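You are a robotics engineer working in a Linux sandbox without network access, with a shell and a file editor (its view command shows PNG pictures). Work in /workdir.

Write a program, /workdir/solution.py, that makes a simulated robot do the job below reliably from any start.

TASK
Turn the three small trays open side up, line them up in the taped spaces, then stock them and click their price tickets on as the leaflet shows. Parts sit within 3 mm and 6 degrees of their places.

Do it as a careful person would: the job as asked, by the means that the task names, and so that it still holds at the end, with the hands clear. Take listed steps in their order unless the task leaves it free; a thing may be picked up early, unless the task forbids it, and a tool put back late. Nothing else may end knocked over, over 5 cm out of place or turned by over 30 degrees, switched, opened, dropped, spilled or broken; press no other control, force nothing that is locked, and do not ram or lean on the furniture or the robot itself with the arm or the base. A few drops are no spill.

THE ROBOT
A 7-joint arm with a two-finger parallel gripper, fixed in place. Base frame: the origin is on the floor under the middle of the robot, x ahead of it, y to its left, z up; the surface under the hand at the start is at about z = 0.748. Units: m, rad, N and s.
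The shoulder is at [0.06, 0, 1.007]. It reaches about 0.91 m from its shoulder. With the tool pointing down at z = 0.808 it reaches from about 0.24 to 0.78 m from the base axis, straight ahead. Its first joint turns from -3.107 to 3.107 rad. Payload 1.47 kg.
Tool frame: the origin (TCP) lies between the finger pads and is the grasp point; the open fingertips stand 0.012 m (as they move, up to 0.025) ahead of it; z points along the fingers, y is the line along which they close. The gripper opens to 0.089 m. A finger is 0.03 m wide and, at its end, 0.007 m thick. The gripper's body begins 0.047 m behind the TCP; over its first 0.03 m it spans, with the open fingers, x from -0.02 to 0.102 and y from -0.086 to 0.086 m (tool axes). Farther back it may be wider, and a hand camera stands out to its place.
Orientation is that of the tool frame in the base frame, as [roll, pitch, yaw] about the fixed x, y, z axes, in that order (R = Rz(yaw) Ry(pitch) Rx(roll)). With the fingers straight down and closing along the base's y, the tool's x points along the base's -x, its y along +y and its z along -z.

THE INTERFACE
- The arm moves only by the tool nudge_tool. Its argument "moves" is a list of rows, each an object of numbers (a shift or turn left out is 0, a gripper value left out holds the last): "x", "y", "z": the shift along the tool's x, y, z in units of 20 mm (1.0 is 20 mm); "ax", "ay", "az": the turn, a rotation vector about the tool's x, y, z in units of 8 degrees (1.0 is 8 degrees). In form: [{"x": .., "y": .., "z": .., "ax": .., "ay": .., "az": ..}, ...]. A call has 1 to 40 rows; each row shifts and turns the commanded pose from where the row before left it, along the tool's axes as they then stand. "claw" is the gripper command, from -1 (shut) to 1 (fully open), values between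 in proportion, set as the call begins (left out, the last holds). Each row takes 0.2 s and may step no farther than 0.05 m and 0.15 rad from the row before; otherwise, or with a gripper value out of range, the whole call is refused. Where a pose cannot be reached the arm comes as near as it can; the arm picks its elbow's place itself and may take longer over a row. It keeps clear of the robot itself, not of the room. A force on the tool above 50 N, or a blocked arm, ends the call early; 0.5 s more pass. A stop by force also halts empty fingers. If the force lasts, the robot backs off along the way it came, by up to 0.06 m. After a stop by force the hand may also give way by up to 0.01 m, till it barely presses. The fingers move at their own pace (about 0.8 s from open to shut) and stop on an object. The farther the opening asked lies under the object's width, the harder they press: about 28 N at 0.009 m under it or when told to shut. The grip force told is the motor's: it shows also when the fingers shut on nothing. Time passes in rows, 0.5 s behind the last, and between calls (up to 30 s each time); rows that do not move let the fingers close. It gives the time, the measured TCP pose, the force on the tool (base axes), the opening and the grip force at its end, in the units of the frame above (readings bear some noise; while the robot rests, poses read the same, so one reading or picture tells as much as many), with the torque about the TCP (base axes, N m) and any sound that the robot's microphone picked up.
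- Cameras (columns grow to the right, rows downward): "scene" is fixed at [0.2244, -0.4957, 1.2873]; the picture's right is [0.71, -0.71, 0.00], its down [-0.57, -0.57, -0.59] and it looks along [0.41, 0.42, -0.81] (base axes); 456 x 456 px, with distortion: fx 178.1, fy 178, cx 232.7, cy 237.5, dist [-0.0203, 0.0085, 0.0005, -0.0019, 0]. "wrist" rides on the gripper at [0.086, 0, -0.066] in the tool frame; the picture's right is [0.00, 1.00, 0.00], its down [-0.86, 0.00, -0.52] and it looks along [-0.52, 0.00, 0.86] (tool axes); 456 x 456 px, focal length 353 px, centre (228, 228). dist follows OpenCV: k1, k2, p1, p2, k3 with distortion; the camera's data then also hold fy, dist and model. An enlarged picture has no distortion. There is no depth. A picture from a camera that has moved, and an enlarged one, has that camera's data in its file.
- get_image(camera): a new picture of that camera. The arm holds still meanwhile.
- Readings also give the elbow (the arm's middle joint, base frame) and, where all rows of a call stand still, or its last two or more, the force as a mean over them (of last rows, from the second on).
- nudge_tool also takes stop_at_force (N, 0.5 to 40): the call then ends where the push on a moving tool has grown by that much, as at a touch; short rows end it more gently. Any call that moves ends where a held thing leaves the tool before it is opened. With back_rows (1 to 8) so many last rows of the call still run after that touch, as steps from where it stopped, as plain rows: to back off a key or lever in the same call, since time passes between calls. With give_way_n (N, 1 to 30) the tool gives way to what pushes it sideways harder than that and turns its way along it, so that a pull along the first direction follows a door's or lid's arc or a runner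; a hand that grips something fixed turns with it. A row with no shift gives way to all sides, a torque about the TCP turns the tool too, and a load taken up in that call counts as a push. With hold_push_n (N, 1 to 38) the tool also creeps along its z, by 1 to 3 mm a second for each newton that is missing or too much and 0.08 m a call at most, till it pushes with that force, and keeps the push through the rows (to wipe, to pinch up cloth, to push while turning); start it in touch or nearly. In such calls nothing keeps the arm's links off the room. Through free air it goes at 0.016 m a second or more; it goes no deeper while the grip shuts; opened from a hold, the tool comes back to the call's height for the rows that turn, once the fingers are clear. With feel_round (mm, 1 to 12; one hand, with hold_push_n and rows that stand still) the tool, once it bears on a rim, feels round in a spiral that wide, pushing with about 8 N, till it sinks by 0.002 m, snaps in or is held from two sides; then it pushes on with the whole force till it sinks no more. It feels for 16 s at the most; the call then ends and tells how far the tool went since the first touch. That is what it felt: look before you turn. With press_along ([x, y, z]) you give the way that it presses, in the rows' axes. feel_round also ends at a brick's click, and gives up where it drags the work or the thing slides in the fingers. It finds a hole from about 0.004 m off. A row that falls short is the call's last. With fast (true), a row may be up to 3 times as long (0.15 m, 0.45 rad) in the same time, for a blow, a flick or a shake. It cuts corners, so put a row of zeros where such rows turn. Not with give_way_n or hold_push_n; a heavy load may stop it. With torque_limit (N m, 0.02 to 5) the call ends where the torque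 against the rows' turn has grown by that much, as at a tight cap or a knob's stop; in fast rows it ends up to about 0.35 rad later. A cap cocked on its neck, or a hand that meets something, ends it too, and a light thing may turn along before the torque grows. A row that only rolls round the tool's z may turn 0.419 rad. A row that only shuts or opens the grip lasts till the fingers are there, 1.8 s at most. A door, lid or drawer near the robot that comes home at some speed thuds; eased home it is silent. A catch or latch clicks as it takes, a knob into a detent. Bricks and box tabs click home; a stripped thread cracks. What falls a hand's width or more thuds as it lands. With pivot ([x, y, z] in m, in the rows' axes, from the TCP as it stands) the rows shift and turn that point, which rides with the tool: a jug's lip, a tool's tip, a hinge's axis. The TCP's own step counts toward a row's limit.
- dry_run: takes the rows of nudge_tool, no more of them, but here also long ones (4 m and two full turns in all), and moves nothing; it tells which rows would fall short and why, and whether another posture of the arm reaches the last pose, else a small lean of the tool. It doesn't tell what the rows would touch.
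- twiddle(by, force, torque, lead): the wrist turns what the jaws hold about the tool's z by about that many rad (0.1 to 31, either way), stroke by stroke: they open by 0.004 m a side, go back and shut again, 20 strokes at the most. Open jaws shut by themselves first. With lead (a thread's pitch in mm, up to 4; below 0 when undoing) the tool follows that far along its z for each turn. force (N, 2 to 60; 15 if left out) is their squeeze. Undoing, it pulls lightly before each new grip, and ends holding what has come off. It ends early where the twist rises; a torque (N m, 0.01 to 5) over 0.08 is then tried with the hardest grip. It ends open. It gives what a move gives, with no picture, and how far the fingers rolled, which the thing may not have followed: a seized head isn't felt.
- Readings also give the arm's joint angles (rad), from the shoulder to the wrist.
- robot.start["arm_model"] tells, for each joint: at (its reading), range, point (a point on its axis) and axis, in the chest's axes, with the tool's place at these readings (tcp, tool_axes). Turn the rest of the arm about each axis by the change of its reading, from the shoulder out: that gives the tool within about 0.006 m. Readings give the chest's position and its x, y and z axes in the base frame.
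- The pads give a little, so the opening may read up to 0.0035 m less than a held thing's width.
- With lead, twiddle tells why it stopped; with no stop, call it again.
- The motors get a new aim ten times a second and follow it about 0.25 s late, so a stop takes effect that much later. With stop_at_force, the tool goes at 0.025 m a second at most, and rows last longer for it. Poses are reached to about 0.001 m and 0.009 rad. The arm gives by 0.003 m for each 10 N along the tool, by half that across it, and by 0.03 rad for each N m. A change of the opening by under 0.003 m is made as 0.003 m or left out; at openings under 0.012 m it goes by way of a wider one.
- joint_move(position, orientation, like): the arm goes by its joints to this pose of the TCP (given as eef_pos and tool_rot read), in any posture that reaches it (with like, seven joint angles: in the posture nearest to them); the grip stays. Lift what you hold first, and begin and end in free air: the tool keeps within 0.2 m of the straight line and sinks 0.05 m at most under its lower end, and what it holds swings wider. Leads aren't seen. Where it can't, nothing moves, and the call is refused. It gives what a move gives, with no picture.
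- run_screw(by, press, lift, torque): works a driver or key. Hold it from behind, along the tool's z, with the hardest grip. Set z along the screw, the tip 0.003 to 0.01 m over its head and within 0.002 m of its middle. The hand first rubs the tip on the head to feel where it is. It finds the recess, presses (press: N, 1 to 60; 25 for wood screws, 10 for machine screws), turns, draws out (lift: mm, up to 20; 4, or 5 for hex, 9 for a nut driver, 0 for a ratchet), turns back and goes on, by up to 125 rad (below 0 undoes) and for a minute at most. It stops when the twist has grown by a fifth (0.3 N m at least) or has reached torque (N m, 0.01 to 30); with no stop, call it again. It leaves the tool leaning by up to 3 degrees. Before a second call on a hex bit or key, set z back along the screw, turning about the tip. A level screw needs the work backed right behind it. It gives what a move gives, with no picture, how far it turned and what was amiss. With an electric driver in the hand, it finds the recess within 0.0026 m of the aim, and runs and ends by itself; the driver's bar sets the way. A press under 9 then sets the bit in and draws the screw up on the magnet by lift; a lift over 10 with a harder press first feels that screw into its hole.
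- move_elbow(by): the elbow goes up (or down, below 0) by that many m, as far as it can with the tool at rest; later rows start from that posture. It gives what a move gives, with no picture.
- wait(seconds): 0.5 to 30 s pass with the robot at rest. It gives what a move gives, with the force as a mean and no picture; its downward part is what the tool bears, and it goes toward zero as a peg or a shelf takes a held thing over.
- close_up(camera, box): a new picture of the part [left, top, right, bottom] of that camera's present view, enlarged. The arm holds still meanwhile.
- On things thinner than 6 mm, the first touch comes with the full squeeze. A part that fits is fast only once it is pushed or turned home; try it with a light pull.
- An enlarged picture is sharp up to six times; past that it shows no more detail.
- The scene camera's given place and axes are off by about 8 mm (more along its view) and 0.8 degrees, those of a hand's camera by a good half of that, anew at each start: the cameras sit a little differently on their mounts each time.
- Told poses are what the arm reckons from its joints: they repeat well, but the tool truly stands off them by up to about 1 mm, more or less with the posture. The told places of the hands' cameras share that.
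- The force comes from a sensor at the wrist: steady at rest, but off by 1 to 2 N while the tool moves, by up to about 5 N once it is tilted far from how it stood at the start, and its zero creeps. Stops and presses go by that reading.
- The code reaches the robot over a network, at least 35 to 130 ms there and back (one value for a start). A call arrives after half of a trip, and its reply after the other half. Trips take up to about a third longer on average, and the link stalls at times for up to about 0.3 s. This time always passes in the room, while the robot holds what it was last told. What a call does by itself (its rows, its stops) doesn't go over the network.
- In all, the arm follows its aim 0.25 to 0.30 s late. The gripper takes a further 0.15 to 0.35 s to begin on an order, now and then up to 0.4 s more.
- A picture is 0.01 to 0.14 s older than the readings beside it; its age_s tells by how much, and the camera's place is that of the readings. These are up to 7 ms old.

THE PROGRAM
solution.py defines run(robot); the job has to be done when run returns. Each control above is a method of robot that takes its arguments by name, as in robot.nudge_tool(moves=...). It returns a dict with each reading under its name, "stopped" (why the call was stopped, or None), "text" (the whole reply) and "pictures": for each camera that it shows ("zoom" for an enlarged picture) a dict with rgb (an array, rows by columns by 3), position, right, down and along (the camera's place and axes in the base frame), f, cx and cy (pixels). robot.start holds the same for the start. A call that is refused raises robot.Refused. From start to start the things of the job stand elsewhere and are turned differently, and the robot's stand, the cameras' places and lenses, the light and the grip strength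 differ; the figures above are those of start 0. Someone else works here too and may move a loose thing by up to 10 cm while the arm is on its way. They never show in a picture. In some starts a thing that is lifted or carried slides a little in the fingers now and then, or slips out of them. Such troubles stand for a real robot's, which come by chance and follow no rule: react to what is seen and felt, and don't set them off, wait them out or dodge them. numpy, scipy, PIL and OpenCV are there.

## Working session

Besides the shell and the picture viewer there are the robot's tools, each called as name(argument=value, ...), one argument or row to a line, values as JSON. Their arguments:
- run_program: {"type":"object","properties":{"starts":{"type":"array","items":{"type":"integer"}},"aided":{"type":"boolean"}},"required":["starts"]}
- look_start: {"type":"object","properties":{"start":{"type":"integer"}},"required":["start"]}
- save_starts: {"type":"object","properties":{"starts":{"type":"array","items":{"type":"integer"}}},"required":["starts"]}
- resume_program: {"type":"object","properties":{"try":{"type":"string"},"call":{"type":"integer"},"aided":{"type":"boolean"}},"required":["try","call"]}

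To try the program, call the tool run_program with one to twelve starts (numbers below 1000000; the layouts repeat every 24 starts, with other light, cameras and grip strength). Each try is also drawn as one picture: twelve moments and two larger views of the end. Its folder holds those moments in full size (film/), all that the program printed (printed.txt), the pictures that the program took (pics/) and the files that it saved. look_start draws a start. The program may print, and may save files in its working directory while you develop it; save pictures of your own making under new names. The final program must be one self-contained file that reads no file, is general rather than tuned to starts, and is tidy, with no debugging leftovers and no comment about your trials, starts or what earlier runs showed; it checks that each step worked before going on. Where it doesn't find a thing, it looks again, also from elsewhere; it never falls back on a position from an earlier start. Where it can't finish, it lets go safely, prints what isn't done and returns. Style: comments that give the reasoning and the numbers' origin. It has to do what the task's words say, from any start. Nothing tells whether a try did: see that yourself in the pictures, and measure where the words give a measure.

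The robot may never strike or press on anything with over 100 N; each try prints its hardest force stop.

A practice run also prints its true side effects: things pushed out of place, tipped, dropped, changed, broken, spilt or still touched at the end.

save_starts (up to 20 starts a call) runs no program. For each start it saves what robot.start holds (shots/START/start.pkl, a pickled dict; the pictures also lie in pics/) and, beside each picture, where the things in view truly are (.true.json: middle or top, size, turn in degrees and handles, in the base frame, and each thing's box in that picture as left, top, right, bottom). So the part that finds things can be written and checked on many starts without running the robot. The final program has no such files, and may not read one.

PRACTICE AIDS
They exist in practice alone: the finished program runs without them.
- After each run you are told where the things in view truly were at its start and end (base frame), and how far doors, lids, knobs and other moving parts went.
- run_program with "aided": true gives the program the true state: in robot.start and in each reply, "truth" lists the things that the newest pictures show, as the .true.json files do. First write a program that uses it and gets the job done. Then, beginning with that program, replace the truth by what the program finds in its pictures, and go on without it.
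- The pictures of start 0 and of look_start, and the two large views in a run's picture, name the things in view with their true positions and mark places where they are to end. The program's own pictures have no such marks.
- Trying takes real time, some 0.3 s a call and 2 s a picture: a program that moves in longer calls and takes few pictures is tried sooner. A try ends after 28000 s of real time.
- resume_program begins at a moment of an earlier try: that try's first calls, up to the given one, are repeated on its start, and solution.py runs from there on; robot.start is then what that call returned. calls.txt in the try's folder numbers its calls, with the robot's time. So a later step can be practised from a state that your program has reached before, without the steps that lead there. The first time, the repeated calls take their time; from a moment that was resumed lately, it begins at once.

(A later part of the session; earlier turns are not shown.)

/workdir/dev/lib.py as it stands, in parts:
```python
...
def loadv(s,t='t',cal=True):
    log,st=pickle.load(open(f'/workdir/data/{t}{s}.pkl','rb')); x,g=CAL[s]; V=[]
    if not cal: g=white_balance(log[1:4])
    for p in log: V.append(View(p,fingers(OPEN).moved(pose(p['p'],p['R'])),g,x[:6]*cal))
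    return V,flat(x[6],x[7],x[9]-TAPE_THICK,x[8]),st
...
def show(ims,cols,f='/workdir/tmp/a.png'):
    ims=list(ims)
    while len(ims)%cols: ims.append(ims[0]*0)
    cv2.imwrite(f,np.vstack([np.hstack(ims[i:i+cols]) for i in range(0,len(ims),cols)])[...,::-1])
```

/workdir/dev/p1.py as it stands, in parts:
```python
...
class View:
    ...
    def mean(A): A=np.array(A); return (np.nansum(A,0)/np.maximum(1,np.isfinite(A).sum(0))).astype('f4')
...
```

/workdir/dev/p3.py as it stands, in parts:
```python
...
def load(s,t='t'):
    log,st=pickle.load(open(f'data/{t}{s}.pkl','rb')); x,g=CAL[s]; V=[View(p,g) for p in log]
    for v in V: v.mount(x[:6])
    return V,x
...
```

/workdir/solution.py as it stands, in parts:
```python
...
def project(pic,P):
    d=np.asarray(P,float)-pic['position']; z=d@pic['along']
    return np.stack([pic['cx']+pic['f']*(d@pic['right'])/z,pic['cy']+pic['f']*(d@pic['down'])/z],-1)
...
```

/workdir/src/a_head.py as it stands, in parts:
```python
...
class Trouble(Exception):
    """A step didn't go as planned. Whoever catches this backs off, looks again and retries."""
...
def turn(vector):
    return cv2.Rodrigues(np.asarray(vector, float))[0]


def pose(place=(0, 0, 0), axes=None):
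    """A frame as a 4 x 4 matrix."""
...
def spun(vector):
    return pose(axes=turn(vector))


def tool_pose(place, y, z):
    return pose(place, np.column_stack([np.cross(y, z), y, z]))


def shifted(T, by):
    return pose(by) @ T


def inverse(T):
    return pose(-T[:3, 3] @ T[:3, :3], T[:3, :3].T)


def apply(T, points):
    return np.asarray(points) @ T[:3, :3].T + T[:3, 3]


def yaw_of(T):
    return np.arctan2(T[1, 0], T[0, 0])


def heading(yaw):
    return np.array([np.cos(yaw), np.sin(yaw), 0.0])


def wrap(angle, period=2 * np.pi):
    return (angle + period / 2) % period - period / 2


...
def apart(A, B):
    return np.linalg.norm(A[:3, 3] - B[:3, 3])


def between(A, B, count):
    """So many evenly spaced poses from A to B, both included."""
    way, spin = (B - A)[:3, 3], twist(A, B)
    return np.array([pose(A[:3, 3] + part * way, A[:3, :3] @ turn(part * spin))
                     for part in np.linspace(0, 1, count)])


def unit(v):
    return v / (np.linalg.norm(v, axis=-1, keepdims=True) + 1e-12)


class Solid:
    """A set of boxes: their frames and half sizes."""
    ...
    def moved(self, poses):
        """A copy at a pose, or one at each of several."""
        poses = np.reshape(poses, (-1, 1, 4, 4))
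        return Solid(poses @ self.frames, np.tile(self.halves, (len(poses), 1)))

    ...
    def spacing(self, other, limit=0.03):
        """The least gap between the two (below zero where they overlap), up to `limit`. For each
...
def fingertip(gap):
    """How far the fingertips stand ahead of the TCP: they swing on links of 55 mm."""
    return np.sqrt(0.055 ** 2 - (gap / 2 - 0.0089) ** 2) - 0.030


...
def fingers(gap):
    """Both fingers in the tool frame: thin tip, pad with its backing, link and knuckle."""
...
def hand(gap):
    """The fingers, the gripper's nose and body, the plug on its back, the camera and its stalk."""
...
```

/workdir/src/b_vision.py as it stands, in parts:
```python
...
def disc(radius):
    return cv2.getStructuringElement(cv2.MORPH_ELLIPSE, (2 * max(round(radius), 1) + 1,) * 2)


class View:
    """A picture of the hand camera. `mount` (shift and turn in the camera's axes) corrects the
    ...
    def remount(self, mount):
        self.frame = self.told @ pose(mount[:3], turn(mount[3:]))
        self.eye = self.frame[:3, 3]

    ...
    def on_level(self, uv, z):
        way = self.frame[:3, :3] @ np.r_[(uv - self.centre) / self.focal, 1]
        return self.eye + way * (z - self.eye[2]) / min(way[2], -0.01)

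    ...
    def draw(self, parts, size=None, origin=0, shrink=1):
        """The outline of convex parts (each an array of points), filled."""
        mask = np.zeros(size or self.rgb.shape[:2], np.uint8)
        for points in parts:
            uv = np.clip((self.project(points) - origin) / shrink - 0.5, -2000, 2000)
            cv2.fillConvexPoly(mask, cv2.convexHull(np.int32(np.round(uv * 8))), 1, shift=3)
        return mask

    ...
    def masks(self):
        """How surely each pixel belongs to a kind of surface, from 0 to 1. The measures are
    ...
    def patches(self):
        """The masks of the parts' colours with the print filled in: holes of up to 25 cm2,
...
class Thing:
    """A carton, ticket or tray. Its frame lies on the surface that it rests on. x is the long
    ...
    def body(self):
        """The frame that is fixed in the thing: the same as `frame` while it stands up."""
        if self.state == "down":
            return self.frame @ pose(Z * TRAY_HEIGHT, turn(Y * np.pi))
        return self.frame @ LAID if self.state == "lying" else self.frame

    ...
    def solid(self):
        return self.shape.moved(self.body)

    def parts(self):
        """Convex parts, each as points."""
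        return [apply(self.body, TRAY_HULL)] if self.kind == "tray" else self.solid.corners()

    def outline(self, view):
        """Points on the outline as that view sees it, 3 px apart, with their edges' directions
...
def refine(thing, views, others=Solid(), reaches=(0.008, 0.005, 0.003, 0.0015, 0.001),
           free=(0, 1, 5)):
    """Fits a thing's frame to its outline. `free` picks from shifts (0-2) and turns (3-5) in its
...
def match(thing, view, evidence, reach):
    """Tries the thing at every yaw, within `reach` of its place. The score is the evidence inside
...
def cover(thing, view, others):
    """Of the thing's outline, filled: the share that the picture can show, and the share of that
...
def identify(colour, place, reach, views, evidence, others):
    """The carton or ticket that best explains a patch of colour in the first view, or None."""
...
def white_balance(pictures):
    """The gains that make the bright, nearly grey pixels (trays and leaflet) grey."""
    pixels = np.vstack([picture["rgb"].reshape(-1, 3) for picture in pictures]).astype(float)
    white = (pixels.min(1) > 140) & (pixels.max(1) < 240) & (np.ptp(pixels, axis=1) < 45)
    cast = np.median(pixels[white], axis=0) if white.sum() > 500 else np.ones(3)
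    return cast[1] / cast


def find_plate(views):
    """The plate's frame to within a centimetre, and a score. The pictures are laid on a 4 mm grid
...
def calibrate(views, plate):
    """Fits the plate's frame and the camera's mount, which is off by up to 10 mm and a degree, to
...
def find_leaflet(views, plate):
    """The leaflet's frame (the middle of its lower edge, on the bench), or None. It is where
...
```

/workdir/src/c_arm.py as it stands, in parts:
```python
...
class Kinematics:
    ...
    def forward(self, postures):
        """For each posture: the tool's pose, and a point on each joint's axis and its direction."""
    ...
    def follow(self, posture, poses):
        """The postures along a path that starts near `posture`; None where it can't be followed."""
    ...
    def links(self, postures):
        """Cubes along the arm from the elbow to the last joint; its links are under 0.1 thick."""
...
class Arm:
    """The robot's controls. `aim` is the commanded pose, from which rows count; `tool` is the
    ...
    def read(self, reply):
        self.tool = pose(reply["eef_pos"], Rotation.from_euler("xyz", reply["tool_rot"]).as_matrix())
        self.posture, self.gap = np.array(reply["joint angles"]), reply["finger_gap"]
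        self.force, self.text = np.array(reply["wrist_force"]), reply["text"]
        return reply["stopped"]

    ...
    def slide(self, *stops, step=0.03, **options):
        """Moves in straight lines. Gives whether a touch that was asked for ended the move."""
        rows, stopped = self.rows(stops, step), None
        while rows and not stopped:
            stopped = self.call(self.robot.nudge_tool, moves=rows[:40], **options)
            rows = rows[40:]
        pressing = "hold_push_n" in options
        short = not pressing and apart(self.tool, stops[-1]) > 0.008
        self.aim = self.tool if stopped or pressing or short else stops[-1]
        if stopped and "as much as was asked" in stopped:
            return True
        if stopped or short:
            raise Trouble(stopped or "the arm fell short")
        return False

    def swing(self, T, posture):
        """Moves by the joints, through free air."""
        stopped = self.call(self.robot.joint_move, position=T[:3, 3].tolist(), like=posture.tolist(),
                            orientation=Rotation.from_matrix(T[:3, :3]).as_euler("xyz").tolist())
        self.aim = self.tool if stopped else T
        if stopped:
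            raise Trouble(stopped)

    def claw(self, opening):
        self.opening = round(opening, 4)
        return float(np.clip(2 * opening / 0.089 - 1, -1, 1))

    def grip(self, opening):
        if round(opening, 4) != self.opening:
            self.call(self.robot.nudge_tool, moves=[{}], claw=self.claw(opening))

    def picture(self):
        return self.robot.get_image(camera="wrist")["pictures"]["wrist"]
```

View /workdir/tmp/a.png

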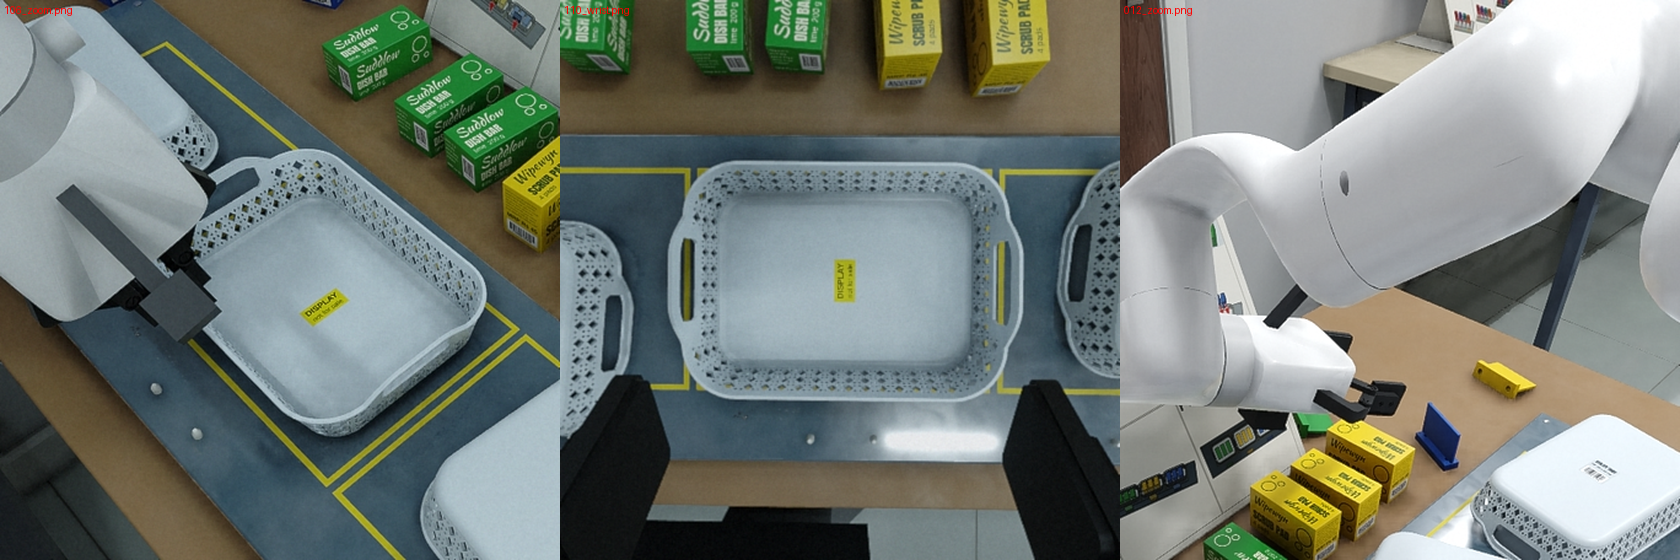

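```bash
cd /workdir; python - <<'E'
import re
p='src/c_arm.py'; s=open(p).read()
s=s.replace('''        if stopped and "as much as was asked" in stopped:
            return True
''','''        if stopped and "stop_at_force" in options:
            return True
''')
open(p,'w').write(s)
E
cat > src/d_scene.py <<'E'
# --------------------------------------------------------------------------------- the scene

def viewpoint(target, toward, distance, side):
    """The tool's pose with the camera at `distance` from the target, in the direction `toward`,
    and standing out from the hand toward `side`."""
    up = unit(side - toward * (side @ toward))
    z = np.sin(CAMERA_TILT) * up - np.cos(CAMERA_TILT) * toward
    T = tool_pose(target + distance * toward, np.cross(up, toward), z)
    return T @ pose(-CAMERA)


def leaned(direction, azimuth, angle):
    return turn(np.cross(Z, heading(azimuth)) * angle) @ direction


class Scene:
    """What is known of the bench, and how the hand gets about over it and looks at it."""

    def __init__(self, arm):
        self.arm, self.things = arm, []
        self.gain, self.mount = np.ones(3), np.zeros(6)
        self.plate = self.leaflet = None
        # Until the plate is found, the hand keeps over everything that may stand on the bench.
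        self.fixed = Solid.of(((0.2, -1, 0), (1.2, 1, PLATE_TOP + 0.08)),
                              ((0.66, -1, 0), (1.2, 1, PLATE_TOP + 0.27)))
        self.column = Solid.of(((-0.07, -0.07, -0.4), (0.07, 0.07, 0.07))).moved(pose(arm.model.shoulder))

    # What stands where

    def solids(self, *but):
        return sum((thing.solid for thing in self.things if thing not in but), Solid())

    def obstacles(self, *but):
        return self.fixed + self.column + self.solids(*but)

    def all(self, kind, colour=None):
        return [thing for thing in self.things
                if thing.kind == kind and colour in (None, thing.colour)]

    def renew(self, old, new):
        self.things = [thing for thing in self.things + [new] if thing not in (old, None)]
        return new

    def space(self, colour):
        return self.plate @ pose(Y * SPACES[colour] * SPACE_PITCH)

    def outward(self, point):
        """The azimuth of a point as seen from the shoulder."""
        x, y, _ = point - self.arm.model.shoulder
        return np.arctan2(y, x)

    def floor(self, point):
        """The height of what a thing at this point rests on; None where nothing can rest."""
        def over(frame, middle, half):
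            return (np.abs(apply(inverse(frame), point)[:2] - (middle, 0)) < half).all()

        if any(over(tray.frame, 0, TRAY_RIM[:2]) for tray in self.all("tray") if tray.state == "up"):
            return self.plate[2, 3] + TRAY_FLOOR
        if over(self.plate, PLATE_MIDDLE, PLATE_HALF):
            return self.plate[2, 3]
        on_bench = over(self.plate, np.mean(BENCH_X), (np.ptp(BENCH_X) / 2, BENCH_Y))
        on_leaflet = self.leaflet is not None and over(self.leaflet, 0.2, (0.195, LEAFLET_HALF))
        return self.plate[2, 3] - PLATE_THICK if on_bench and not on_leaflet else None

    # Getting about

    def clearance(self, postures, body, obstacles):
        """The least gap to the obstacles that the arm, with `body` in its tool frame, leaves."""
        model = self.arm.model
        return min(body.moved(model.forward(postures)[0]).spacing(obstacles),
                   model.links(postures).spacing(self.fixed))

    def routes(self, start, goal, body):
        """Clear ways from one posture to another, each a list of postures with the joints moving
        evenly in between. Where the direct way isn't clear, the arm is first drawn in and up."""
        obstacles = self.obstacles()
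        margin = min(0.012, self.clearance([start, goal], body, obstacles) - 0.001)

        def drawn_in(q, part):
            return q + part * np.array([0, -0.55 - q[1], -q[2], 1.9 - q[3], 0, 0, 0])

        def clear(a, b):
            count = 3 + int(np.abs(b - a).max() / 0.04)
            return self.clearance(np.linspace(a, b, count), body, obstacles) > margin

        for first, last in sorted(product((0, 0.12, 0.3, 0.6, 1), repeat=2), key=sum):
            stops = [drawn_in(q, part) for q, part in ((start, first), (goal, last)) if part] + [goal]
            if all(clear(a, b) for a, b in zip([start] + stops, stops)):
                yield stops

    def travel(self, T, posture, load=Solid()):
        """Takes the tool, and a load in its frame, to a pose. No joint turns by more than 1.2 rad
        in one call, so that the robot has no reason to choose another way than the checked one."""
        arm = self.arm
        stops = next(self.routes(arm.posture, posture, hand(max(arm.opening, round(arm.gap, 3))) + load), None)
        if stops is None:
            raise Trouble("no clear way there")
        for stop in stops:
            count = 2 + int(np.abs(stop - arm.posture).max() / 1.2)
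            for q in np.linspace(arm.posture, stop, count)[1:]:
                arm.swing(T if np.allclose(q, posture) else arm.model.forward(q)[0][0], q)

    def posture_for(self, path, body, obstacles, margin, near=None):
        """Postures along a path of tool poses, if the arm can follow it and keep a margin."""
        model = self.arm.model
        if not all(map(model.in_reach, path)) or body.moved(path).spacing(obstacles) < margin:
            return None
        for start in model.postures(path[0], self.arm.posture if near is None else near):
            postures = model.follow(start, path)
            if postures is not None and model.links(postures).spacing(self.fixed) > 0.005:
                return postures
        return None

    def back_off(self):
        """After trouble: sets down what the hand may hold, opens a little, and rises."""
        arm = self.arm
        try:
            if arm.opening == 0 and arm.gap > 0.001:
                drop = arm.aim[2, 3] - PLATE_TOP + PLATE_THICK
                arm.slide(shifted(arm.aim, -Z * drop), step=0.003, stop_at_force=4)
            if arm.opening == 0:
                arm.grip(min(OPEN, arm.gap + 0.008))
            arm.slide(arm.aim @ pose(-0.02 * Z), shifted(arm.aim @ pose(-0.04 * Z), 0.06 * Z), step=0.01)
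        except Trouble as trouble:
            print(f"While backing off: {trouble}")

    # Looking

    def snap(self):
        """A picture from where the hand is."""
        screen = fingers(round(self.arm.gap, 3)).moved(self.arm.tool)
        return View(self.arm.picture(), screen, self.gain, self.mount)

    def go_look(self, target, distance, toward=Z, side=None):
        """Takes the camera to see the target from a direction, or as nearly so as the arm can.
        The sides lie 10 degrees off the plate's edges: pixel rows along an edge make it step."""
        arm, outward = self.arm, self.outward(target)
        sides = np.arange(10, 360, 40) * DEG if side is None else side + np.array([0, 20, -20]) * DEG
        present = np.arctan2(arm.tool[1, 0], arm.tool[0, 0])
        trials = []
        for lean, azimuth, farther in product((0, -10, 10, -20, -30, -40), sides, (0, 0.06)):
            cost = (abs(lean) / 10 + farther * 20 + 0.15 * abs(wrap(azimuth - present))
                    + 0.3 * abs(wrap(azimuth - (outward if side is None else side))))
            trials.append((cost, viewpoint(target, leaned(toward, outward, lean * DEG),
                                           distance + farther, heading(azimuth))))
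        obstacles = self.obstacles()
        for _, T in sorted(trials, key=lambda trial: trial[0]):
            postures = self.posture_for([T], hand(OPEN), obstacles, 0.02)
            if postures is not None and next(self.routes(arm.posture, postures[0], hand(OPEN)), None):
                arm.grip(OPEN)
                return self.travel(T, postures[0])
        raise Trouble("no place to look from")

    def look(self, target, distance, toward=Z, side=None):
        self.go_look(target, distance, toward, side)
        view = self.snap()
        self.notice(view)
        return view

    def notice(self, view):
        """Brings the cartons and tickets up to date with a picture: those that it shows well are
        fitted anew or struck off, and patches of colour that none of them explains are identified."""
        for thing in self.all("carton") + self.all("ticket"):
            others = self.solids(thing)
            share, coloured = cover(thing, view, others)
            if share > 0.75:
                fit = refine(thing, [view], others, reaches=(0.004, 0.0015, 0.001))
                if fit.quality > 0.6 and cover(fit, view, others)[1] > 0.8:
                    self.renew(thing, fit)
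                elif coloured < 0.8:
                    self.renew(thing, None)
        pixel = view.pixel(view.on_level(view.centre, PLATE_TOP))
        for colour in SPACES:
            done = np.zeros(view.clear.shape, np.uint8)
            for _ in range(10):
                known = view.draw([part for thing in self.things if thing.colour == colour
                                   and thing.kind != "tray" and cover(thing, view, Solid())[1] > 0.5
                                   for part in thing.parts()])
                evidence = view.patches[colour] * (1 - known)
                # Opening by 12 mm drops the tape, and the rims left over round known things.
                left = np.uint8(evidence * view.clear > 0.5) * (1 - done)
                left = cv2.morphologyEx(left, cv2.MORPH_OPEN, disc(0.006 / pixel))
                count, labels, stats, middles = cv2.connectedComponentsWithStats(left)
                i = 1 + stats[1:, 4].argmax() if count > 1 else 0
                if not i or stats[i, 4] * pixel ** 2 < 0.0009:      # a tray's sticker is 6 cm2
                    break
                patch = np.uint8(labels == i)
                reach = max(0.02, stats[i, 2:4].max() * pixel / 2 - 0.02)
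                thing = self.explain(view, colour, middles[i], reach,
                                     evidence * cv2.dilate(patch, disc(0.010 / pixel)))
                if thing and (view.draw(thing.parts()) & patch).any():
                    self.things.append(thing)
                else:
                    done |= patch

    def explain(self, view, colour, uv, reach, evidence):
        """The carton or ticket round a place in the picture, if most of it can be seen."""
        level = self.floor(view.on_level(uv, PLATE_TOP + 0.02))
        if level is None:
            return None
        place = view.on_level(uv, level + 0.02) - 0.02 * Z
        others = self.solids()
        thing = identify(colour, place, reach, [view], evidence, others)
        if thing and cover(thing, view, others)[0] > 0.7 and thing.solid.spacing(others) > -0.006:
            return thing
        return None

    def survey(self, toward=Z, rows=(0.20,)):
        """Looks over the strip behind the plate from end to end, or over other strips."""
        for x in rows:
            start = np.sign(apply(inverse(self.plate), self.arm.tool[:3, 3])[1]) or 1
            for y in start * np.linspace(0.46, -0.46, 6):
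                self.look(apply(self.plate, (x, y, 0)), 0.42, toward)

    def find_tray(self, views, near, reach):
        """The tray within `reach` of a point, either way up, or None."""
        place = np.r_[near[:2], self.plate[2, 3]]
        fits = [refine(tray, views) for state in ("down", "up") for _, tray in
                match(Thing("tray", "pale", state, pose(place)), views[0], views[0].masks["pale"], reach)]
        best = max(fits, key=lambda tray: tray.quality)
        return best if best.quality > 0.5 else None

    def get_bearings(self):
        """Finds the plate, the camera's mount, the leaflet and the trays."""
        arm, shots = self.arm, []

        def shoot(target, distance, side, lean=0):
            self.go_look(target, distance, leaned(Z, side * DEG, lean * DEG), side * DEG)
            shots.append((arm.picture(), fingers(OPEN).moved(arm.tool)))

        def views():
            return [View(*shot, self.gain, self.mount) for shot in shots]

        for x in (0.53, 0.42, 0.60):
            for y, side in ((0.25, 12), (0, -8), (-0.25, -12)):
                shoot(np.array([x, y, PLATE_TOP]), 0.53, side)
            self.gain = white_balance([picture for picture, _ in shots])
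            score, plate = find_plate(views())
            if score > 0.6:     # a plate scores 0.9 to 1.4
                break
        else:
            raise Trouble("the plate isn't to be seen")
        overviews = len(shots)
        self.furnish(plate)
        self.fixed += Solid.of(((-0.2, -0.6, 0), (0.3, 0.6, 0.08)),
                               ((0.24, -0.6, 0), (0.5, 0.6, 0.27))).moved(plate)
        # Views with the camera on all sides of the hand tell its mount from the plate's place.
        for distance in (0.30, 0.36):
            for y, side, lean in ((-0.119, -110, -10), (-0.119, -20, 31), (0, 35, 10),
                                  (0.119, 20, 31), (0.119, 110, -10)):
                shoot(apply(plate, (0.02, y, 0)), distance, side, lean)
            self.plate, self.mount, miss = calibrate(views(), plate)
            if miss < 0.4:      # a good fit misses by 0.2 px
                break
        else:
            raise Trouble("the tape can't be made out")
        for x in (0.26, 0.34):
            for y in (0.2, -0.2):
                shoot(apply(self.plate, (x, y, 0)), 0.42, 8, -8)
            self.leaflet = find_leaflet(views(), self.plate)
            if self.leaflet is not None:
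                break
        self.furnish(self.plate)
        for colour in SPACES:
            middle = self.space(colour)[:3, 3]
            near = sorted(views()[:overviews], key=lambda view: np.linalg.norm(view.eye - middle))
            tray = self.find_tray(near[:2], middle, 0.1)
            self.things.append(replace(tray or Thing("tray", colour, "down", self.space(colour)),
                                       colour=colour))

    def furnish(self, plate):
        """Sets up the fixed obstacles: bench, wall, plate, studs and leaflet."""
        (a, b), low = PLATE_HALF, -PLATE_THICK
        spans = [((BENCH_X[0], -1, low - 0.1), (1, 1, low)), ((-0.4, BENCH_Y, low), (1, 1, 1)),
                 ((PLATE_MIDDLE - a, -b, low), (PLATE_MIDDLE + a, b, 0))]
        spans += [((STUD_X - 0.003, k * SPACE_PITCH + y - 0.003, 0),
                   (STUD_X + 0.003, k * SPACE_PITCH + y + 0.003, STUD_HEIGHT))
                  for k in SPACES.values() for y in (-0.025, 0.025)]
        self.fixed = Solid.of(*spans).moved(plate)
        if self.leaflet is not None:    # all that lies behind its face, with 3 mm to spare
            half = LEAFLET_HALF + 0.003
            sheet = Solid.of(((-0.003, -half, 0), (0.2, half, LEAFLET_LENGTH)))
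            self.fixed += sheet.moved(self.leaflet @ spun(Y * LEAFLET_LEAN))


E
cat > src/f_trays.py <<'E'
# ----------------------------------------------------------------------------------- the trays

# An upturned tray stands on its handles, so its long rims are 14 mm off the plate. One finger goes
# under the far rim and levers it up while the studs hold the near rim; the other finger then shuts
# on the wall, and the hand swings the tray over.
STAGE_X = STUD_X + 0.094            # the tray's middle for that: its rim 9 mm from the studs
RIM_DEPTH = 0.022                   # how far the fingers reach over the rim
# The tray's angle, the hand's pitch (degrees), and how far the finger has been pushed in.
LEVER = ((5, 53, 0.002), (10, 51, 0.004), (15, 49, 0.008), (22, 45, 0.016), (30, 40, 0.022),
         (40, 34, 0.025), (50, 30, 0.025))
HOOK_PITCH = 55


def off_by(frame, goal):
    """The distance on the level and the angle between two frames; a half turn makes no difference."""
    return np.linalg.norm((frame - goal)[:2, 3]), abs(wrap(yaw_of(frame) - yaw_of(goal), np.pi))


def near(frame, goal, distance, degrees):
    away, angle = off_by(frame, goal)
    return away < distance and angle < degrees * DEG


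def facing(frame, goal):
    """The frame, half turned if that brings it nearer to the goal."""
    return frame @ spun(Z * np.pi * (frame[:3, 0] @ goal[:3, 0] < 0))


def see_tray(scene, colour):
    """Looks at the tray of that space from above, and from elsewhere if it doesn't show."""
    old = scene.all("tray", colour)[0]
    for place, distance in ((old.place, 0.33), (scene.space(colour)[:3, 3], 0.45)):
        scene.go_look(place + 0.01 * X, distance)
        view = scene.snap()
        tray = scene.find_tray([view], place, 0.1)
        if tray:
            scene.renew(old, replace(tray, colour=colour, frame=facing(tray.frame, scene.plate)))
            scene.notice(view)
            return scene.all("tray", colour)[0]
    raise Trouble(f"the tray of the {colour} space isn't to be seen")


def drag_tray(scene, tray, goal):
    """Presses both open fingertips on the tray's floor and slides it. They hold better on the
    plastic than the tray does on the plate."""
    arm = scene.arm
    height = TRAY_HEIGHT if tray.state == "down" else TRAY_FLOOR
    for side in (1, -1):
        press = tool_pose(Z * (height + fingertip(OPEN) + 0.002), -side * Y, -Z)
        start, end = tray.frame @ press, goal @ press
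        path = [shifted(start, 0.07 * Z), start, end, shifted(end, 0.07 * Z)]
        postures = scene.posture_for(path, hand(OPEN), scene.obstacles(*scene.all("tray")), 0.001)
        if postures is not None:
            break
    else:
        raise Trouble("the tray can't be reached to slide it")
    scene.travel(path[0], postures[0])
    arm.slide(shifted(start, 0.012 * Z))
    if arm.slide(start, step=0.003, stop_at_force=5) and apart(arm.tool, start) > 0.004:
        raise Trouble("the fingers met something over the tray")
    arm.slide(arm.aim, hold_push_n=8)
    # A press ends deeper than it is told, so all is counted from the pose before it.
    arm.aim = start
    arm.slide(end, step=0.003, hold_push_n=8)
    scene.renew(tray, replace(tray, frame=goal))
    arm.slide(path[-1])


def at_rim(frame, point, pitch, gap, camera, depth=0.0):
    """The tool pointing back over a tray and down by `pitch` degrees, with the lower pad's face
    on a point (in the tray's frame) and its tip `depth` past it."""
    z = -np.cos(pitch * DEG) * X - np.sin(pitch * DEG) * Z
    up = np.cross(Y, z)
    return frame @ tool_pose(point + up * gap / 2 - z * (fingertip(gap) - depth), camera * up, z)


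def raised_rim(degrees):
    """The far rim of an upturned tray at that angle. The tray first tips over the ends of its
    handles, 22 mm from its middle, and from 14 degrees on over the near rim."""
    half, lean = TRAY_RIM[0], turn(-Y * degrees * DEG)
    if degrees < 14:
        return lean @ (half + 0.022, 0, HANDLE) - 0.022 * X
    return lean @ (2 * half, 0, 0) - (half + 0.0015) * X


def flip_tray(scene, tray, goal):
    arm = scene.arm
    tip = np.array([TRAY_RIM[0] + 0.004, 0, 0.007 * np.cos(HOOK_PITCH * DEG) + 0.0015])
    rim = raised_rim(LEVER[-1][0]) - LEVER[-1][2] * X
    for camera in (1, -1):
        hook = at_rim(tray.frame, tip, HOOK_PITCH, OPEN, camera)
        lever = [at_rim(tray.frame, tip - 0.013 * X, HOOK_PITCH, OPEN, camera)]
        lever += [at_rim(tray.frame, raised_rim(angle) - push * X, pitch, OPEN, camera, 0.011)
                  for angle, pitch, push in LEVER]
        # The lower pad stays where it is while the hand shuts.
        shut = [(gap, at_rim(tray.frame, rim, LEVER[-1][1], gap, camera, 0.011)) for gap in (0.062, 0.036)]
        lifted = shifted(shut[-1][1], 0.032 * Z)
        # The wall leans out, so the tray hangs level when the hand is 8 degrees past upright.
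        over = shifted(lifted, 0.01 * Z) @ spun(X * camera * 20 * DEG)
        down = at_rim(goal, np.array([-0.080, 0, 0.047]), 98, 0.004, camera, RIM_DEPTH)
        above = shifted(down, 0.10 * Z)
        path = [shifted(hook, 0.09 * Z), hook, *lever, lifted, over, *between(over, above, 5)[1:], down]
        postures = scene.posture_for(path, hand(OPEN), scene.obstacles(tray) , -1)
        if postures is not None:
            break
    else:
        raise Trouble("the tray's rim can't be reached")
    scene.travel(path[0], postures[0])
    arm.slide(shifted(hook, 0.012 * Z), step=0.02)
    if arm.slide(hook, step=0.003, stop_at_force=6) and apart(arm.tool, hook) > 0.003:
        raise Trouble("the finger met something beside the tray")
    arm.slide(lever[0], step=0.003)
    arm.slide(*lever[1:], step=0.006)
    DBG(scene, 'levered')
    for gap, T in shut:
        arm.slide(T, step=0.005, claw=arm.claw(gap))
    arm.grip(0)
    arm.slide(lifted, step=0.004)
    DBG(scene, 'lifted')
    if not 0.001 < arm.gap < 0.008:
        raise Trouble("the tray's wall isn't between the fingers")
    arm.slide(over, above, step=0.012)
    DBG(scene, 'above')
    arm.slide(shifted(down, 0.018 * Z), step=0.015)
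    arm.slide(shifted(down, -0.004 * Z), step=0.002, stop_at_force=3)
    DBG(scene, 'down')
    arm.grip(0.016)
    scene.renew(tray, replace(tray, state="up", frame=goal))
    arm.slide(arm.aim @ pose(-0.07 * Z), step=0.015)


def stage(scene, colour):
    """Where an upturned tray is turned over; the outer ones stand 10 mm aside to make room."""
    return scene.space(colour) @ pose((STAGE_X, 0.010 * SPACES[colour], 0))


def stage_tray(scene, colour):
    for _ in range(4):
        tray = see_tray(scene, colour)
        if tray.state == "up" or near(tray.frame, stage(scene, colour), 0.004, 2):
            return tray
        drag_tray(scene, tray, stage(scene, colour))
    raise Trouble("the tray doesn't slide to where it is to be turned")


def turn_tray(scene, colour):
    for _ in range(3):
        tray = stage_tray(scene, colour)
        if tray.state == "up":
            return
        flip_tray(scene, tray, scene.space(colour))
    raise Trouble("the tray doesn't turn over")


def line_up_tray(scene, colour):
    for _ in range(5):
        tray = see_tray(scene, colour)
        LOG('tray', colour, (tray.frame - scene.space(colour))[:2, 3] * 1e3, off_by(tray.frame, scene.space(colour))[1] / DEG, tray.quality)
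        if tray.state == "down":
            turn_tray(scene, colour)
        elif near(tray.frame, scene.space(colour), 0.0012, 0.7):
            return
        else:
            drag_tray(scene, tray, scene.space(colour))
    raise Trouble("the tray doesn't come to its space")


E
cat > dev/dbg.py <<'E'
# development only
import pickle, time, sys, traceback
np.set_printoptions(precision=1, suppress=True, linewidth=200)
T0=time.process_time()
STATE={}
def LOG(*a):
    print(f'[{STATE.get("n",0)} t{STATE.get("t",0):.0f} cpu{time.process_time()-T0:.0f}]',*[round(float(x),2) if isinstance(x,(float,np.floating)) else x for x in a],flush=True)
SHOTS=True
def DBG(scene,tag,half=50):
    a=scene.arm
    LOG(tag,'tool',a.tool[:3,3]*1e3,'err',(a.tool-a.aim)[:3,3]*1e3,'F',a.force,'gap',a.gap*1e3,[l for l in a.text.split('\n') if 'sound' in l or 'heard' in l])
    if SHOTS:
        p=SCENECAM; d=a.tool[:3,3]-p['position']; u=p['cx']+p['f']*(d@p['right'])/(d@p['along']); v=p['cy']+p['f']*(d@p['down'])/(d@p['along'])
        u=int(np.clip(u,half,456-half)); v=int(np.clip(v,half,456-half))
        z=a.robot.close_up(camera='scene',box=[u-half,v-half,u+half,v+half])['pictures']['zoom']
        cv2.imwrite(f'd{STATE["n"]:04d}_{tag}.jpg',z['rgb'][...,::-1])
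SCENECAM={}
class Spy:
    def __init__(s,r):
        s.r=r; s.start=r.start; s.Refused=r.Refused
        if 'scene' in r.start.get('pictures',{}): SCENECAM.update({k:np.array(v) for k,v in r.start['pictures']['scene'].items() if k in ('position','right','down','along','f','cx','cy')})
    def __getattr__(s,name):
        f=getattr(s.r,name)
        def g(**k):
            STATE['n']=STATE.get('n',0)+1
            r=f(**k); STATE['t']=r.get('time_s',STATE.get('t',0))
            if r.get('stopped') and 'as much as was asked' not in r['stopped']: LOG('STOPPED',name,r['stopped'][:160])
            snd=[k for k in r if 'sound' in k or 'heard' in k]
            if snd: LOG('SOUND',[r[k] for k in snd])
            return r
        return g
def overlay(v,things,k=2):
    im=cv2.resize(np.clip(v.rgb*(0.6+0.4*v.clear[...,None]),0,255).astype('u1'),None,fx=k,fy=k,interpolation=cv2.INTER_CUBIC)
    for t in things:
        u=v.project(t.place)
        if (t.place-v.eye)@v.frame[:3,2]<0.05 or np.abs(u-228).max()>330: continue
        for w in v.project(t.outline(v)[0])*k: cv2.circle(im,(int(w[0]),int(w[1])),1,(255,0,0),-1)
        u=u*k; cv2.putText(im,f'{t.kind[:2]}{t.state[0]}{t.quality:.2f}',(int(u[0])-25,int(u[1])),0,.5,(255,0,255),2)
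        if t.state=='lying': cv2.line(im,tuple(map(int,u)),tuple(map(int,v.project(t.place+0.03*t.frame[:3,0])*k)),(0,0,0),2)
    return im
_notice=Scene.notice
def notice(self,view):
    before=pickle.dumps([(t.kind,t.colour,t.state,t.frame,t.quality) for t in self.things])
    _notice(self,view)
    cv2.imwrite(f'n{STATE["n"]:04d}.jpg',overlay(view,self.things)[...,::-1],[cv2.IMWRITE_JPEG_QUALITY,80])
    pickle.dump(dict(before=before,things=[(t.kind,t.colour,t.state,t.frame,t.quality) for t in self.things],plate=self.plate,leaflet=self.leaflet,gain=self.gain,mount=self.mount,tool=self.arm.tool,gap=self.arm.gap,q=self.arm.posture),open(f'n{STATE["n"]:04d}.pkl','wb'))
Scene.notice=notice
E
cat > dev/build.sh <<'E'
#!/bin/bash
# usage: build.sh [experiment.py]
cd /workdir; cat src/*.py dev/dbg.py $@ > solution.py; python -c "import ast;ast.parse(open('solution.py').read())"
E
chmod +x dev/build.sh
cat > dev/x1.py <<'E'
def run(robot):
    scene=Scene(Arm(Spy(robot)))
    scene.get_bearings(); LOG('plate',scene.plate[:3,3]*1e3,scene.leaflet[:3,3]*1e3,[(t.state,t.place*1e3,round(t.quality,2)) for t in scene.things])
    scene.survey(); LOG([(t.kind,t.colour,t.state,round(t.quality,2)) for t in scene.things])
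    for c in ('green','blue','yellow'): stage_tray(scene,c)
    for c in ('yellow','green','blue'): turn_tray(scene,c)
    for c in ('yellow','green','blue'): line_up_tray(scene,c)
E
dev/build.sh dev/x1.py
cat > dev/fake.py <<'E'
# offline check of tray reach
exec(open('dev/lib.py').read())
V,pl,st=loadv(0)
print(viewpoint(np.array([.5,0,.755]),Z,.3,X)); print(at_rim(np.eye(4),np.zeros(3),55,OPEN,1)); print((at_rim(np.eye(4),np.zeros(3),30,OPEN,1)@spun(X*20*DEG))[:3,2],(at_rim(np.eye(4),np.zeros(3),30,OPEN,-1)@spun(-X*20*DEG))[:3,2])
E
python dev/fake.py
```

```text
[[ 0.86  0.    0.52  0.46]
 [ 0.   -1.    0.    0.  ]
 [ 0.52  0.   -0.86  0.95]
 [ 0.    0.    0.    1.  ]]
[[ 0.   -0.82 -0.57 -0.03]
 [-1.    0.    0.    0.  ]
 [ 0.    0.57 -0.82  0.04]
 [ 0.    0.    0.    1.  ]]
[-0.64  0.   -0.77] [-0.64  0.   -0.77]
```

```bash
cd /workdir; cat >> dev/lib.py <<'E'

class FakeRobot:
    class Refused(Exception): pass
    def __init__(s,st): s.start=st
def offline(s):
    V,pl,st=loadv(s); p2,m,L=pickle.load(open('/workdir/data/cal2.pkl','rb'))[s]
    sc=Scene(Arm(FakeRobot(st))); sc.plate=p2; sc.leaflet=L; sc.mount=m; sc.furnish(p2)
    for v in V: v.remount(m)
    return sc,V
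def pack(T): return [(t.kind,t.colour,t.state,t.frame,t.quality) for t in T]
E
cat > dev/q3.py <<'E'
exec(open('dev/lib.py').read())
from collections import Counter
ims=[];out={}
for s in eval(sys.argv[1]):
    sc,V=offline(s); t0=time.time()
    for colour in SPACES:
        middle = sc.space(colour)[:3, 3]
        nr = sorted(V[1:4], key=lambda view: np.linalg.norm(view.eye - middle))
        tray = sc.find_tray(nr[:2], middle, 0.1); sc.things.append(replace(tray,colour=colour))
    t1=time.time()
    for v in V[9:14]: sc.notice(v)
    print(s,[(t.state,round(t.quality,2)) for t in sc.all('tray')],[len(sc.all('carton',c)) for c in SPACES],[[t.state for t in sc.all('ticket',c)] for c in SPACES],round(min(t.quality for t in sc.things),2),round(t1-t0,1),round(time.time()-t1,1),flush=True)
    out[s]=pack(sc.things); ims+=[overlay(v,sc.things,1) for v in V[9:14]]
show(ims[:20],5); pickle.dump(out,open('data/things.pkl','wb'))
E
python dev/q3.py "range(20)"
```

```text
0 [('down', 0.94), ('down', 0.93), ('down', 0.81)] [3, 3, 3] [['lying'], ['lying'], ['lying']] 0.76 1.1 1.5
1 [('down', 1.0), ('down', 0.93), ('down', 0.87)] [3, 3, 2] [['lying'], ['lying'], ['lying', 'lying']] 0.62 0.9 1.8
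2 [('down', 1.0), ('down', 0.92), ('down', 0.88)] [3, 3, 3] [['lying'], ['lying'], ['lying']] 0.85 0.9 1.8
3 [('down', 1.0), ('down', 1.0), ('down', 0.87)] [3, 2, 3] [['lying'], ['up', 'lying'], ['lying']] 0.56 0.9 1.9
4 [('down', 1.0), ('down', 0.87), ('down', 0.83)] [3, 3, 3] [['lying'], ['lying'], ['lying']] 0.75 0.9 1.5
5 [('down', 0.88), ('down', 0.88), ('down', 0.59)] [2, 3, 3] [['up', 'lying'], ['lying'], ['lying']] 0.59 0.8 1.8
6 [('down', 1.0), ('down', 0.97), ('down', 0.84)] [3, 3, 2] [['up'], ['lying'], ['up', 'lying', 'lying']] 0.58 0.9 1.8
7 [('down', 0.97), ('down', 1.0), ('down', 0.99)] [2, 2, 2] [['up', 'lying'], ['up', 'lying'], ['up', 'lying']] 0.65 0.8 2.2
8 [('down', 1.0), ('down', 0.92), ('down', 0.86)] [3, 3, 3] [['lying'], ['lying'], ['up']] 0.8 0.9 1.7
9 [('down', 0.98), ('down', 0.96), ('down', 0.88)] [3, 3, 3] [['lying'], ['lying'], ['lying']] 0.8 0.9 1.6
10 [('down', 0.98), ('down', 0.91), ('down', 0.79)] [2, 3, 3] [['up', 'lying'], ['lying'], ['lying']] 0.6 0.9 1.8
11 [('down', 1.0), ('down', 1.0), ('down', 0.96)] [3, 2, 2] [['lying'], ['up', 'lying'], ['up', 'up', 'lying']] 0.52 0.9 2.0
12 [('down', 1.0), ('down', 1.0), ('down', 1.0)] [3, 3, 3] [['lying'], ['lying'], ['lying']] 0.81 0.8 1.7
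13 [('down', 1.0), ('down', 0.95), ('down', 0.84)] [3, 2, 3] [['lying'], ['lying', 'up'], ['lying']] 0.66 0.8 1.9
14 [('down', 0.97), ('down', 0.9), ('down', 0.76)] [3, 3, 3] [['lying'], ['lying'], ['lying']] 0.76 0.9 1.4
15 [('down', 0.98), ('down', 0.89), ('down', 0.85)] [3, 3, 3] [['lying'], ['lying'], ['lying']] 0.83 0.8 1.4
16 [('down', 0.85), ('down', 0.92), ('down', 0.91)] [2, 3, 3] [['lying', 'up', 'lying'], ['lying'], ['lying']] 0.56 0.8 1.8
17 [('down', 1.0), ('down', 1.0), ('down', 0.92)] [3, 3, 2] [['lying'], ['lying'], ['lying', 'lying', 'lying']] 0.52 1.0 2.0
18 [('down', 1.0), ('down', 1.0), ('down', 1.0)] [3, 3, 2] [['up'], ['lying'], ['up', 'lying']] 0.73 0.8 1.8
19 [('down', 0.97), ('down', 0.97), ('down', 0.88)] [3, 3, 3] [['lying'], ['lying'], ['lying']] 0.84 0.9 1.4
```

```bash
cd /workdir; python - <<'E'
p='src/d_scene.py'; s=open(p).read()
s=s.replace('''                if thing and (view.draw(thing.parts()) & patch).any():
                    self.things.append(thing)
''','''                # A carton that the picture cuts off may pass for a ticket.
                cut = (patch > cv2.erode(view.clear, disc(3), borderValue=0)).any()
                if thing and (view.draw(thing.parts()) & patch).any() and not (cut and thing.kind == "ticket"):
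                    self.things.append(thing)
''')
open(p,'w').write(s)
E
python dev/q3.py "range(20)"
```

```text
0 [('down', 0.94), ('down', 0.93), ('down', 0.81)] [3, 3, 3] [['lying'], ['lying'], ['lying']] 0.76 0.9 1.7
1 [('down', 1.0), ('down', 0.93), ('down', 0.87)] [3, 3, 2] [['lying'], ['lying'], ['lying']] 0.63 0.9 1.7
2 [('down', 1.0), ('down', 0.92), ('down', 0.88)] [3, 3, 3] [['lying'], ['lying'], ['lying']] 0.85 0.9 1.7
3 [('down', 1.0), ('down', 1.0), ('down', 0.87)] [3, 3, 3] [['lying'], ['lying'], ['lying']] 0.86 1.0 1.8
4 [('down', 1.0), ('down', 0.87), ('down', 0.83)] [3, 3, 3] [['lying'], ['lying'], ['lying']] 0.75 0.9 1.6
5 [('down', 0.88), ('down', 0.88), ('down', 0.59)] [3, 3, 3] [['lying'], ['lying'], ['lying']] 0.59 0.9 1.5
6 [('down', 1.0), ('down', 0.97), ('down', 0.84)] [3, 3, 2] [['lying'], ['lying'], ['up', 'lying', 'lying']] 0.58 0.9 1.8
7 [('down', 0.97), ('down', 1.0), ('down', 0.99)] [3, 3, 3] [['lying'], ['lying'], ['lying']] 0.85 0.9 2.1
8 [('down', 1.0), ('down', 0.92), ('down', 0.86)] [3, 3, 3] [['lying'], ['lying'], ['up']] 0.8 1.0 1.9
9 [('down', 0.98), ('down', 0.96), ('down', 0.88)] [3, 3, 3] [['lying'], ['lying'], ['lying']] 0.8 0.9 1.7
10 [('down', 0.98), ('down', 0.91), ('down', 0.79)] [3, 3, 3] [['lying'], ['lying'], ['lying']] 0.79 0.8 1.8
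11 [('down', 1.0), ('down', 1.0), ('down', 0.96)] [3, 3, 2] [[], ['lying'], ['up', 'lying']] 0.6 1.0 1.8
12 [('down', 1.0), ('down', 1.0), ('down', 1.0)] [3, 3, 3] [['lying'], ['lying'], ['lying']] 0.81 0.9 1.8
13 [('down', 1.0), ('down', 0.95), ('down', 0.84)] [3, 2, 3] [['lying'], ['up'], ['lying']] 0.66 0.9 1.8
14 [('down', 0.97), ('down', 0.9), ('down', 0.76)] [3, 3, 3] [['lying'], ['lying'], ['lying']] 0.76 0.8 1.6
15 [('down', 0.98), ('down', 0.89), ('down', 0.85)] [3, 3, 3] [['lying'], ['lying'], ['lying']] 0.83 0.9 1.7
16 [('down', 0.85), ('down', 0.92), ('down', 0.91)] [3, 3, 3] [['lying'], ['lying'], ['lying']] 0.77 0.9 1.7
17 [('down', 1.0), ('down', 1.0), ('down', 0.92)] [3, 3, 2] [['lying'], ['lying'], ['lying', 'lying', 'lying']] 0.52 0.9 2.0
18 [('down', 1.0), ('down', 1.0), ('down', 1.0)] [3, 3, 2] [['lying'], ['lying'], ['up', 'lying']] 0.71 0.9 2.0
19 [('down', 0.97), ('down', 0.97), ('down', 0.88)] [3, 3, 3] [['lying'], ['lying'], ['lying']] 0.88 0.9 1.6
```

```bash
cd /workdir; python dev/q3.py "[1,6,11,13]"; cp tmp/a.png tmp/a0.png;  python dev/q3.py "[17,18,5,10]"
```

```text
1 [('down', 1.0), ('down', 0.93), ('down', 0.87)] [3, 3, 2] [['lying'], ['lying'], ['lying']] 0.63 0.9 1.9
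6 [('down', 1.0), ('down', 0.97), ('down', 0.84)] [3, 3, 2] [['lying'], ['lying'], ['up', 'lying', 'lying']] 0.58 0.9 1.7
11 [('down', 1.0), ('down', 1.0), ('down', 0.96)] [3, 3, 2] [[], ['lying'], ['up', 'lying']] 0.6 0.9 1.9
13 [('down', 1.0), ('down', 0.95), ('down', 0.84)] [3, 2, 3] [['lying'], ['up'], ['lying']] 0.66 0.8 1.6
17 [('down', 1.0), ('down', 1.0), ('down', 0.92)] [3, 3, 2] [['lying'], ['lying'], ['lying', 'lying', 'lying']] 0.52 0.9 2.2
18 [('down', 1.0), ('down', 1.0), ('down', 1.0)] [3, 3, 2] [['lying'], ['lying'], ['up', 'lying']] 0.71 1.0 1.8
5 [('down', 0.88), ('down', 0.88), ('down', 0.59)] [3, 3, 3] [['lying'], ['lying'], ['lying']] 0.59 0.9 1.6
10 [('down', 0.98), ('down', 0.91), ('down', 0.79)] [3, 3, 3] [['lying'], ['lying'], ['lying']] 0.79 0.9 1.7
```

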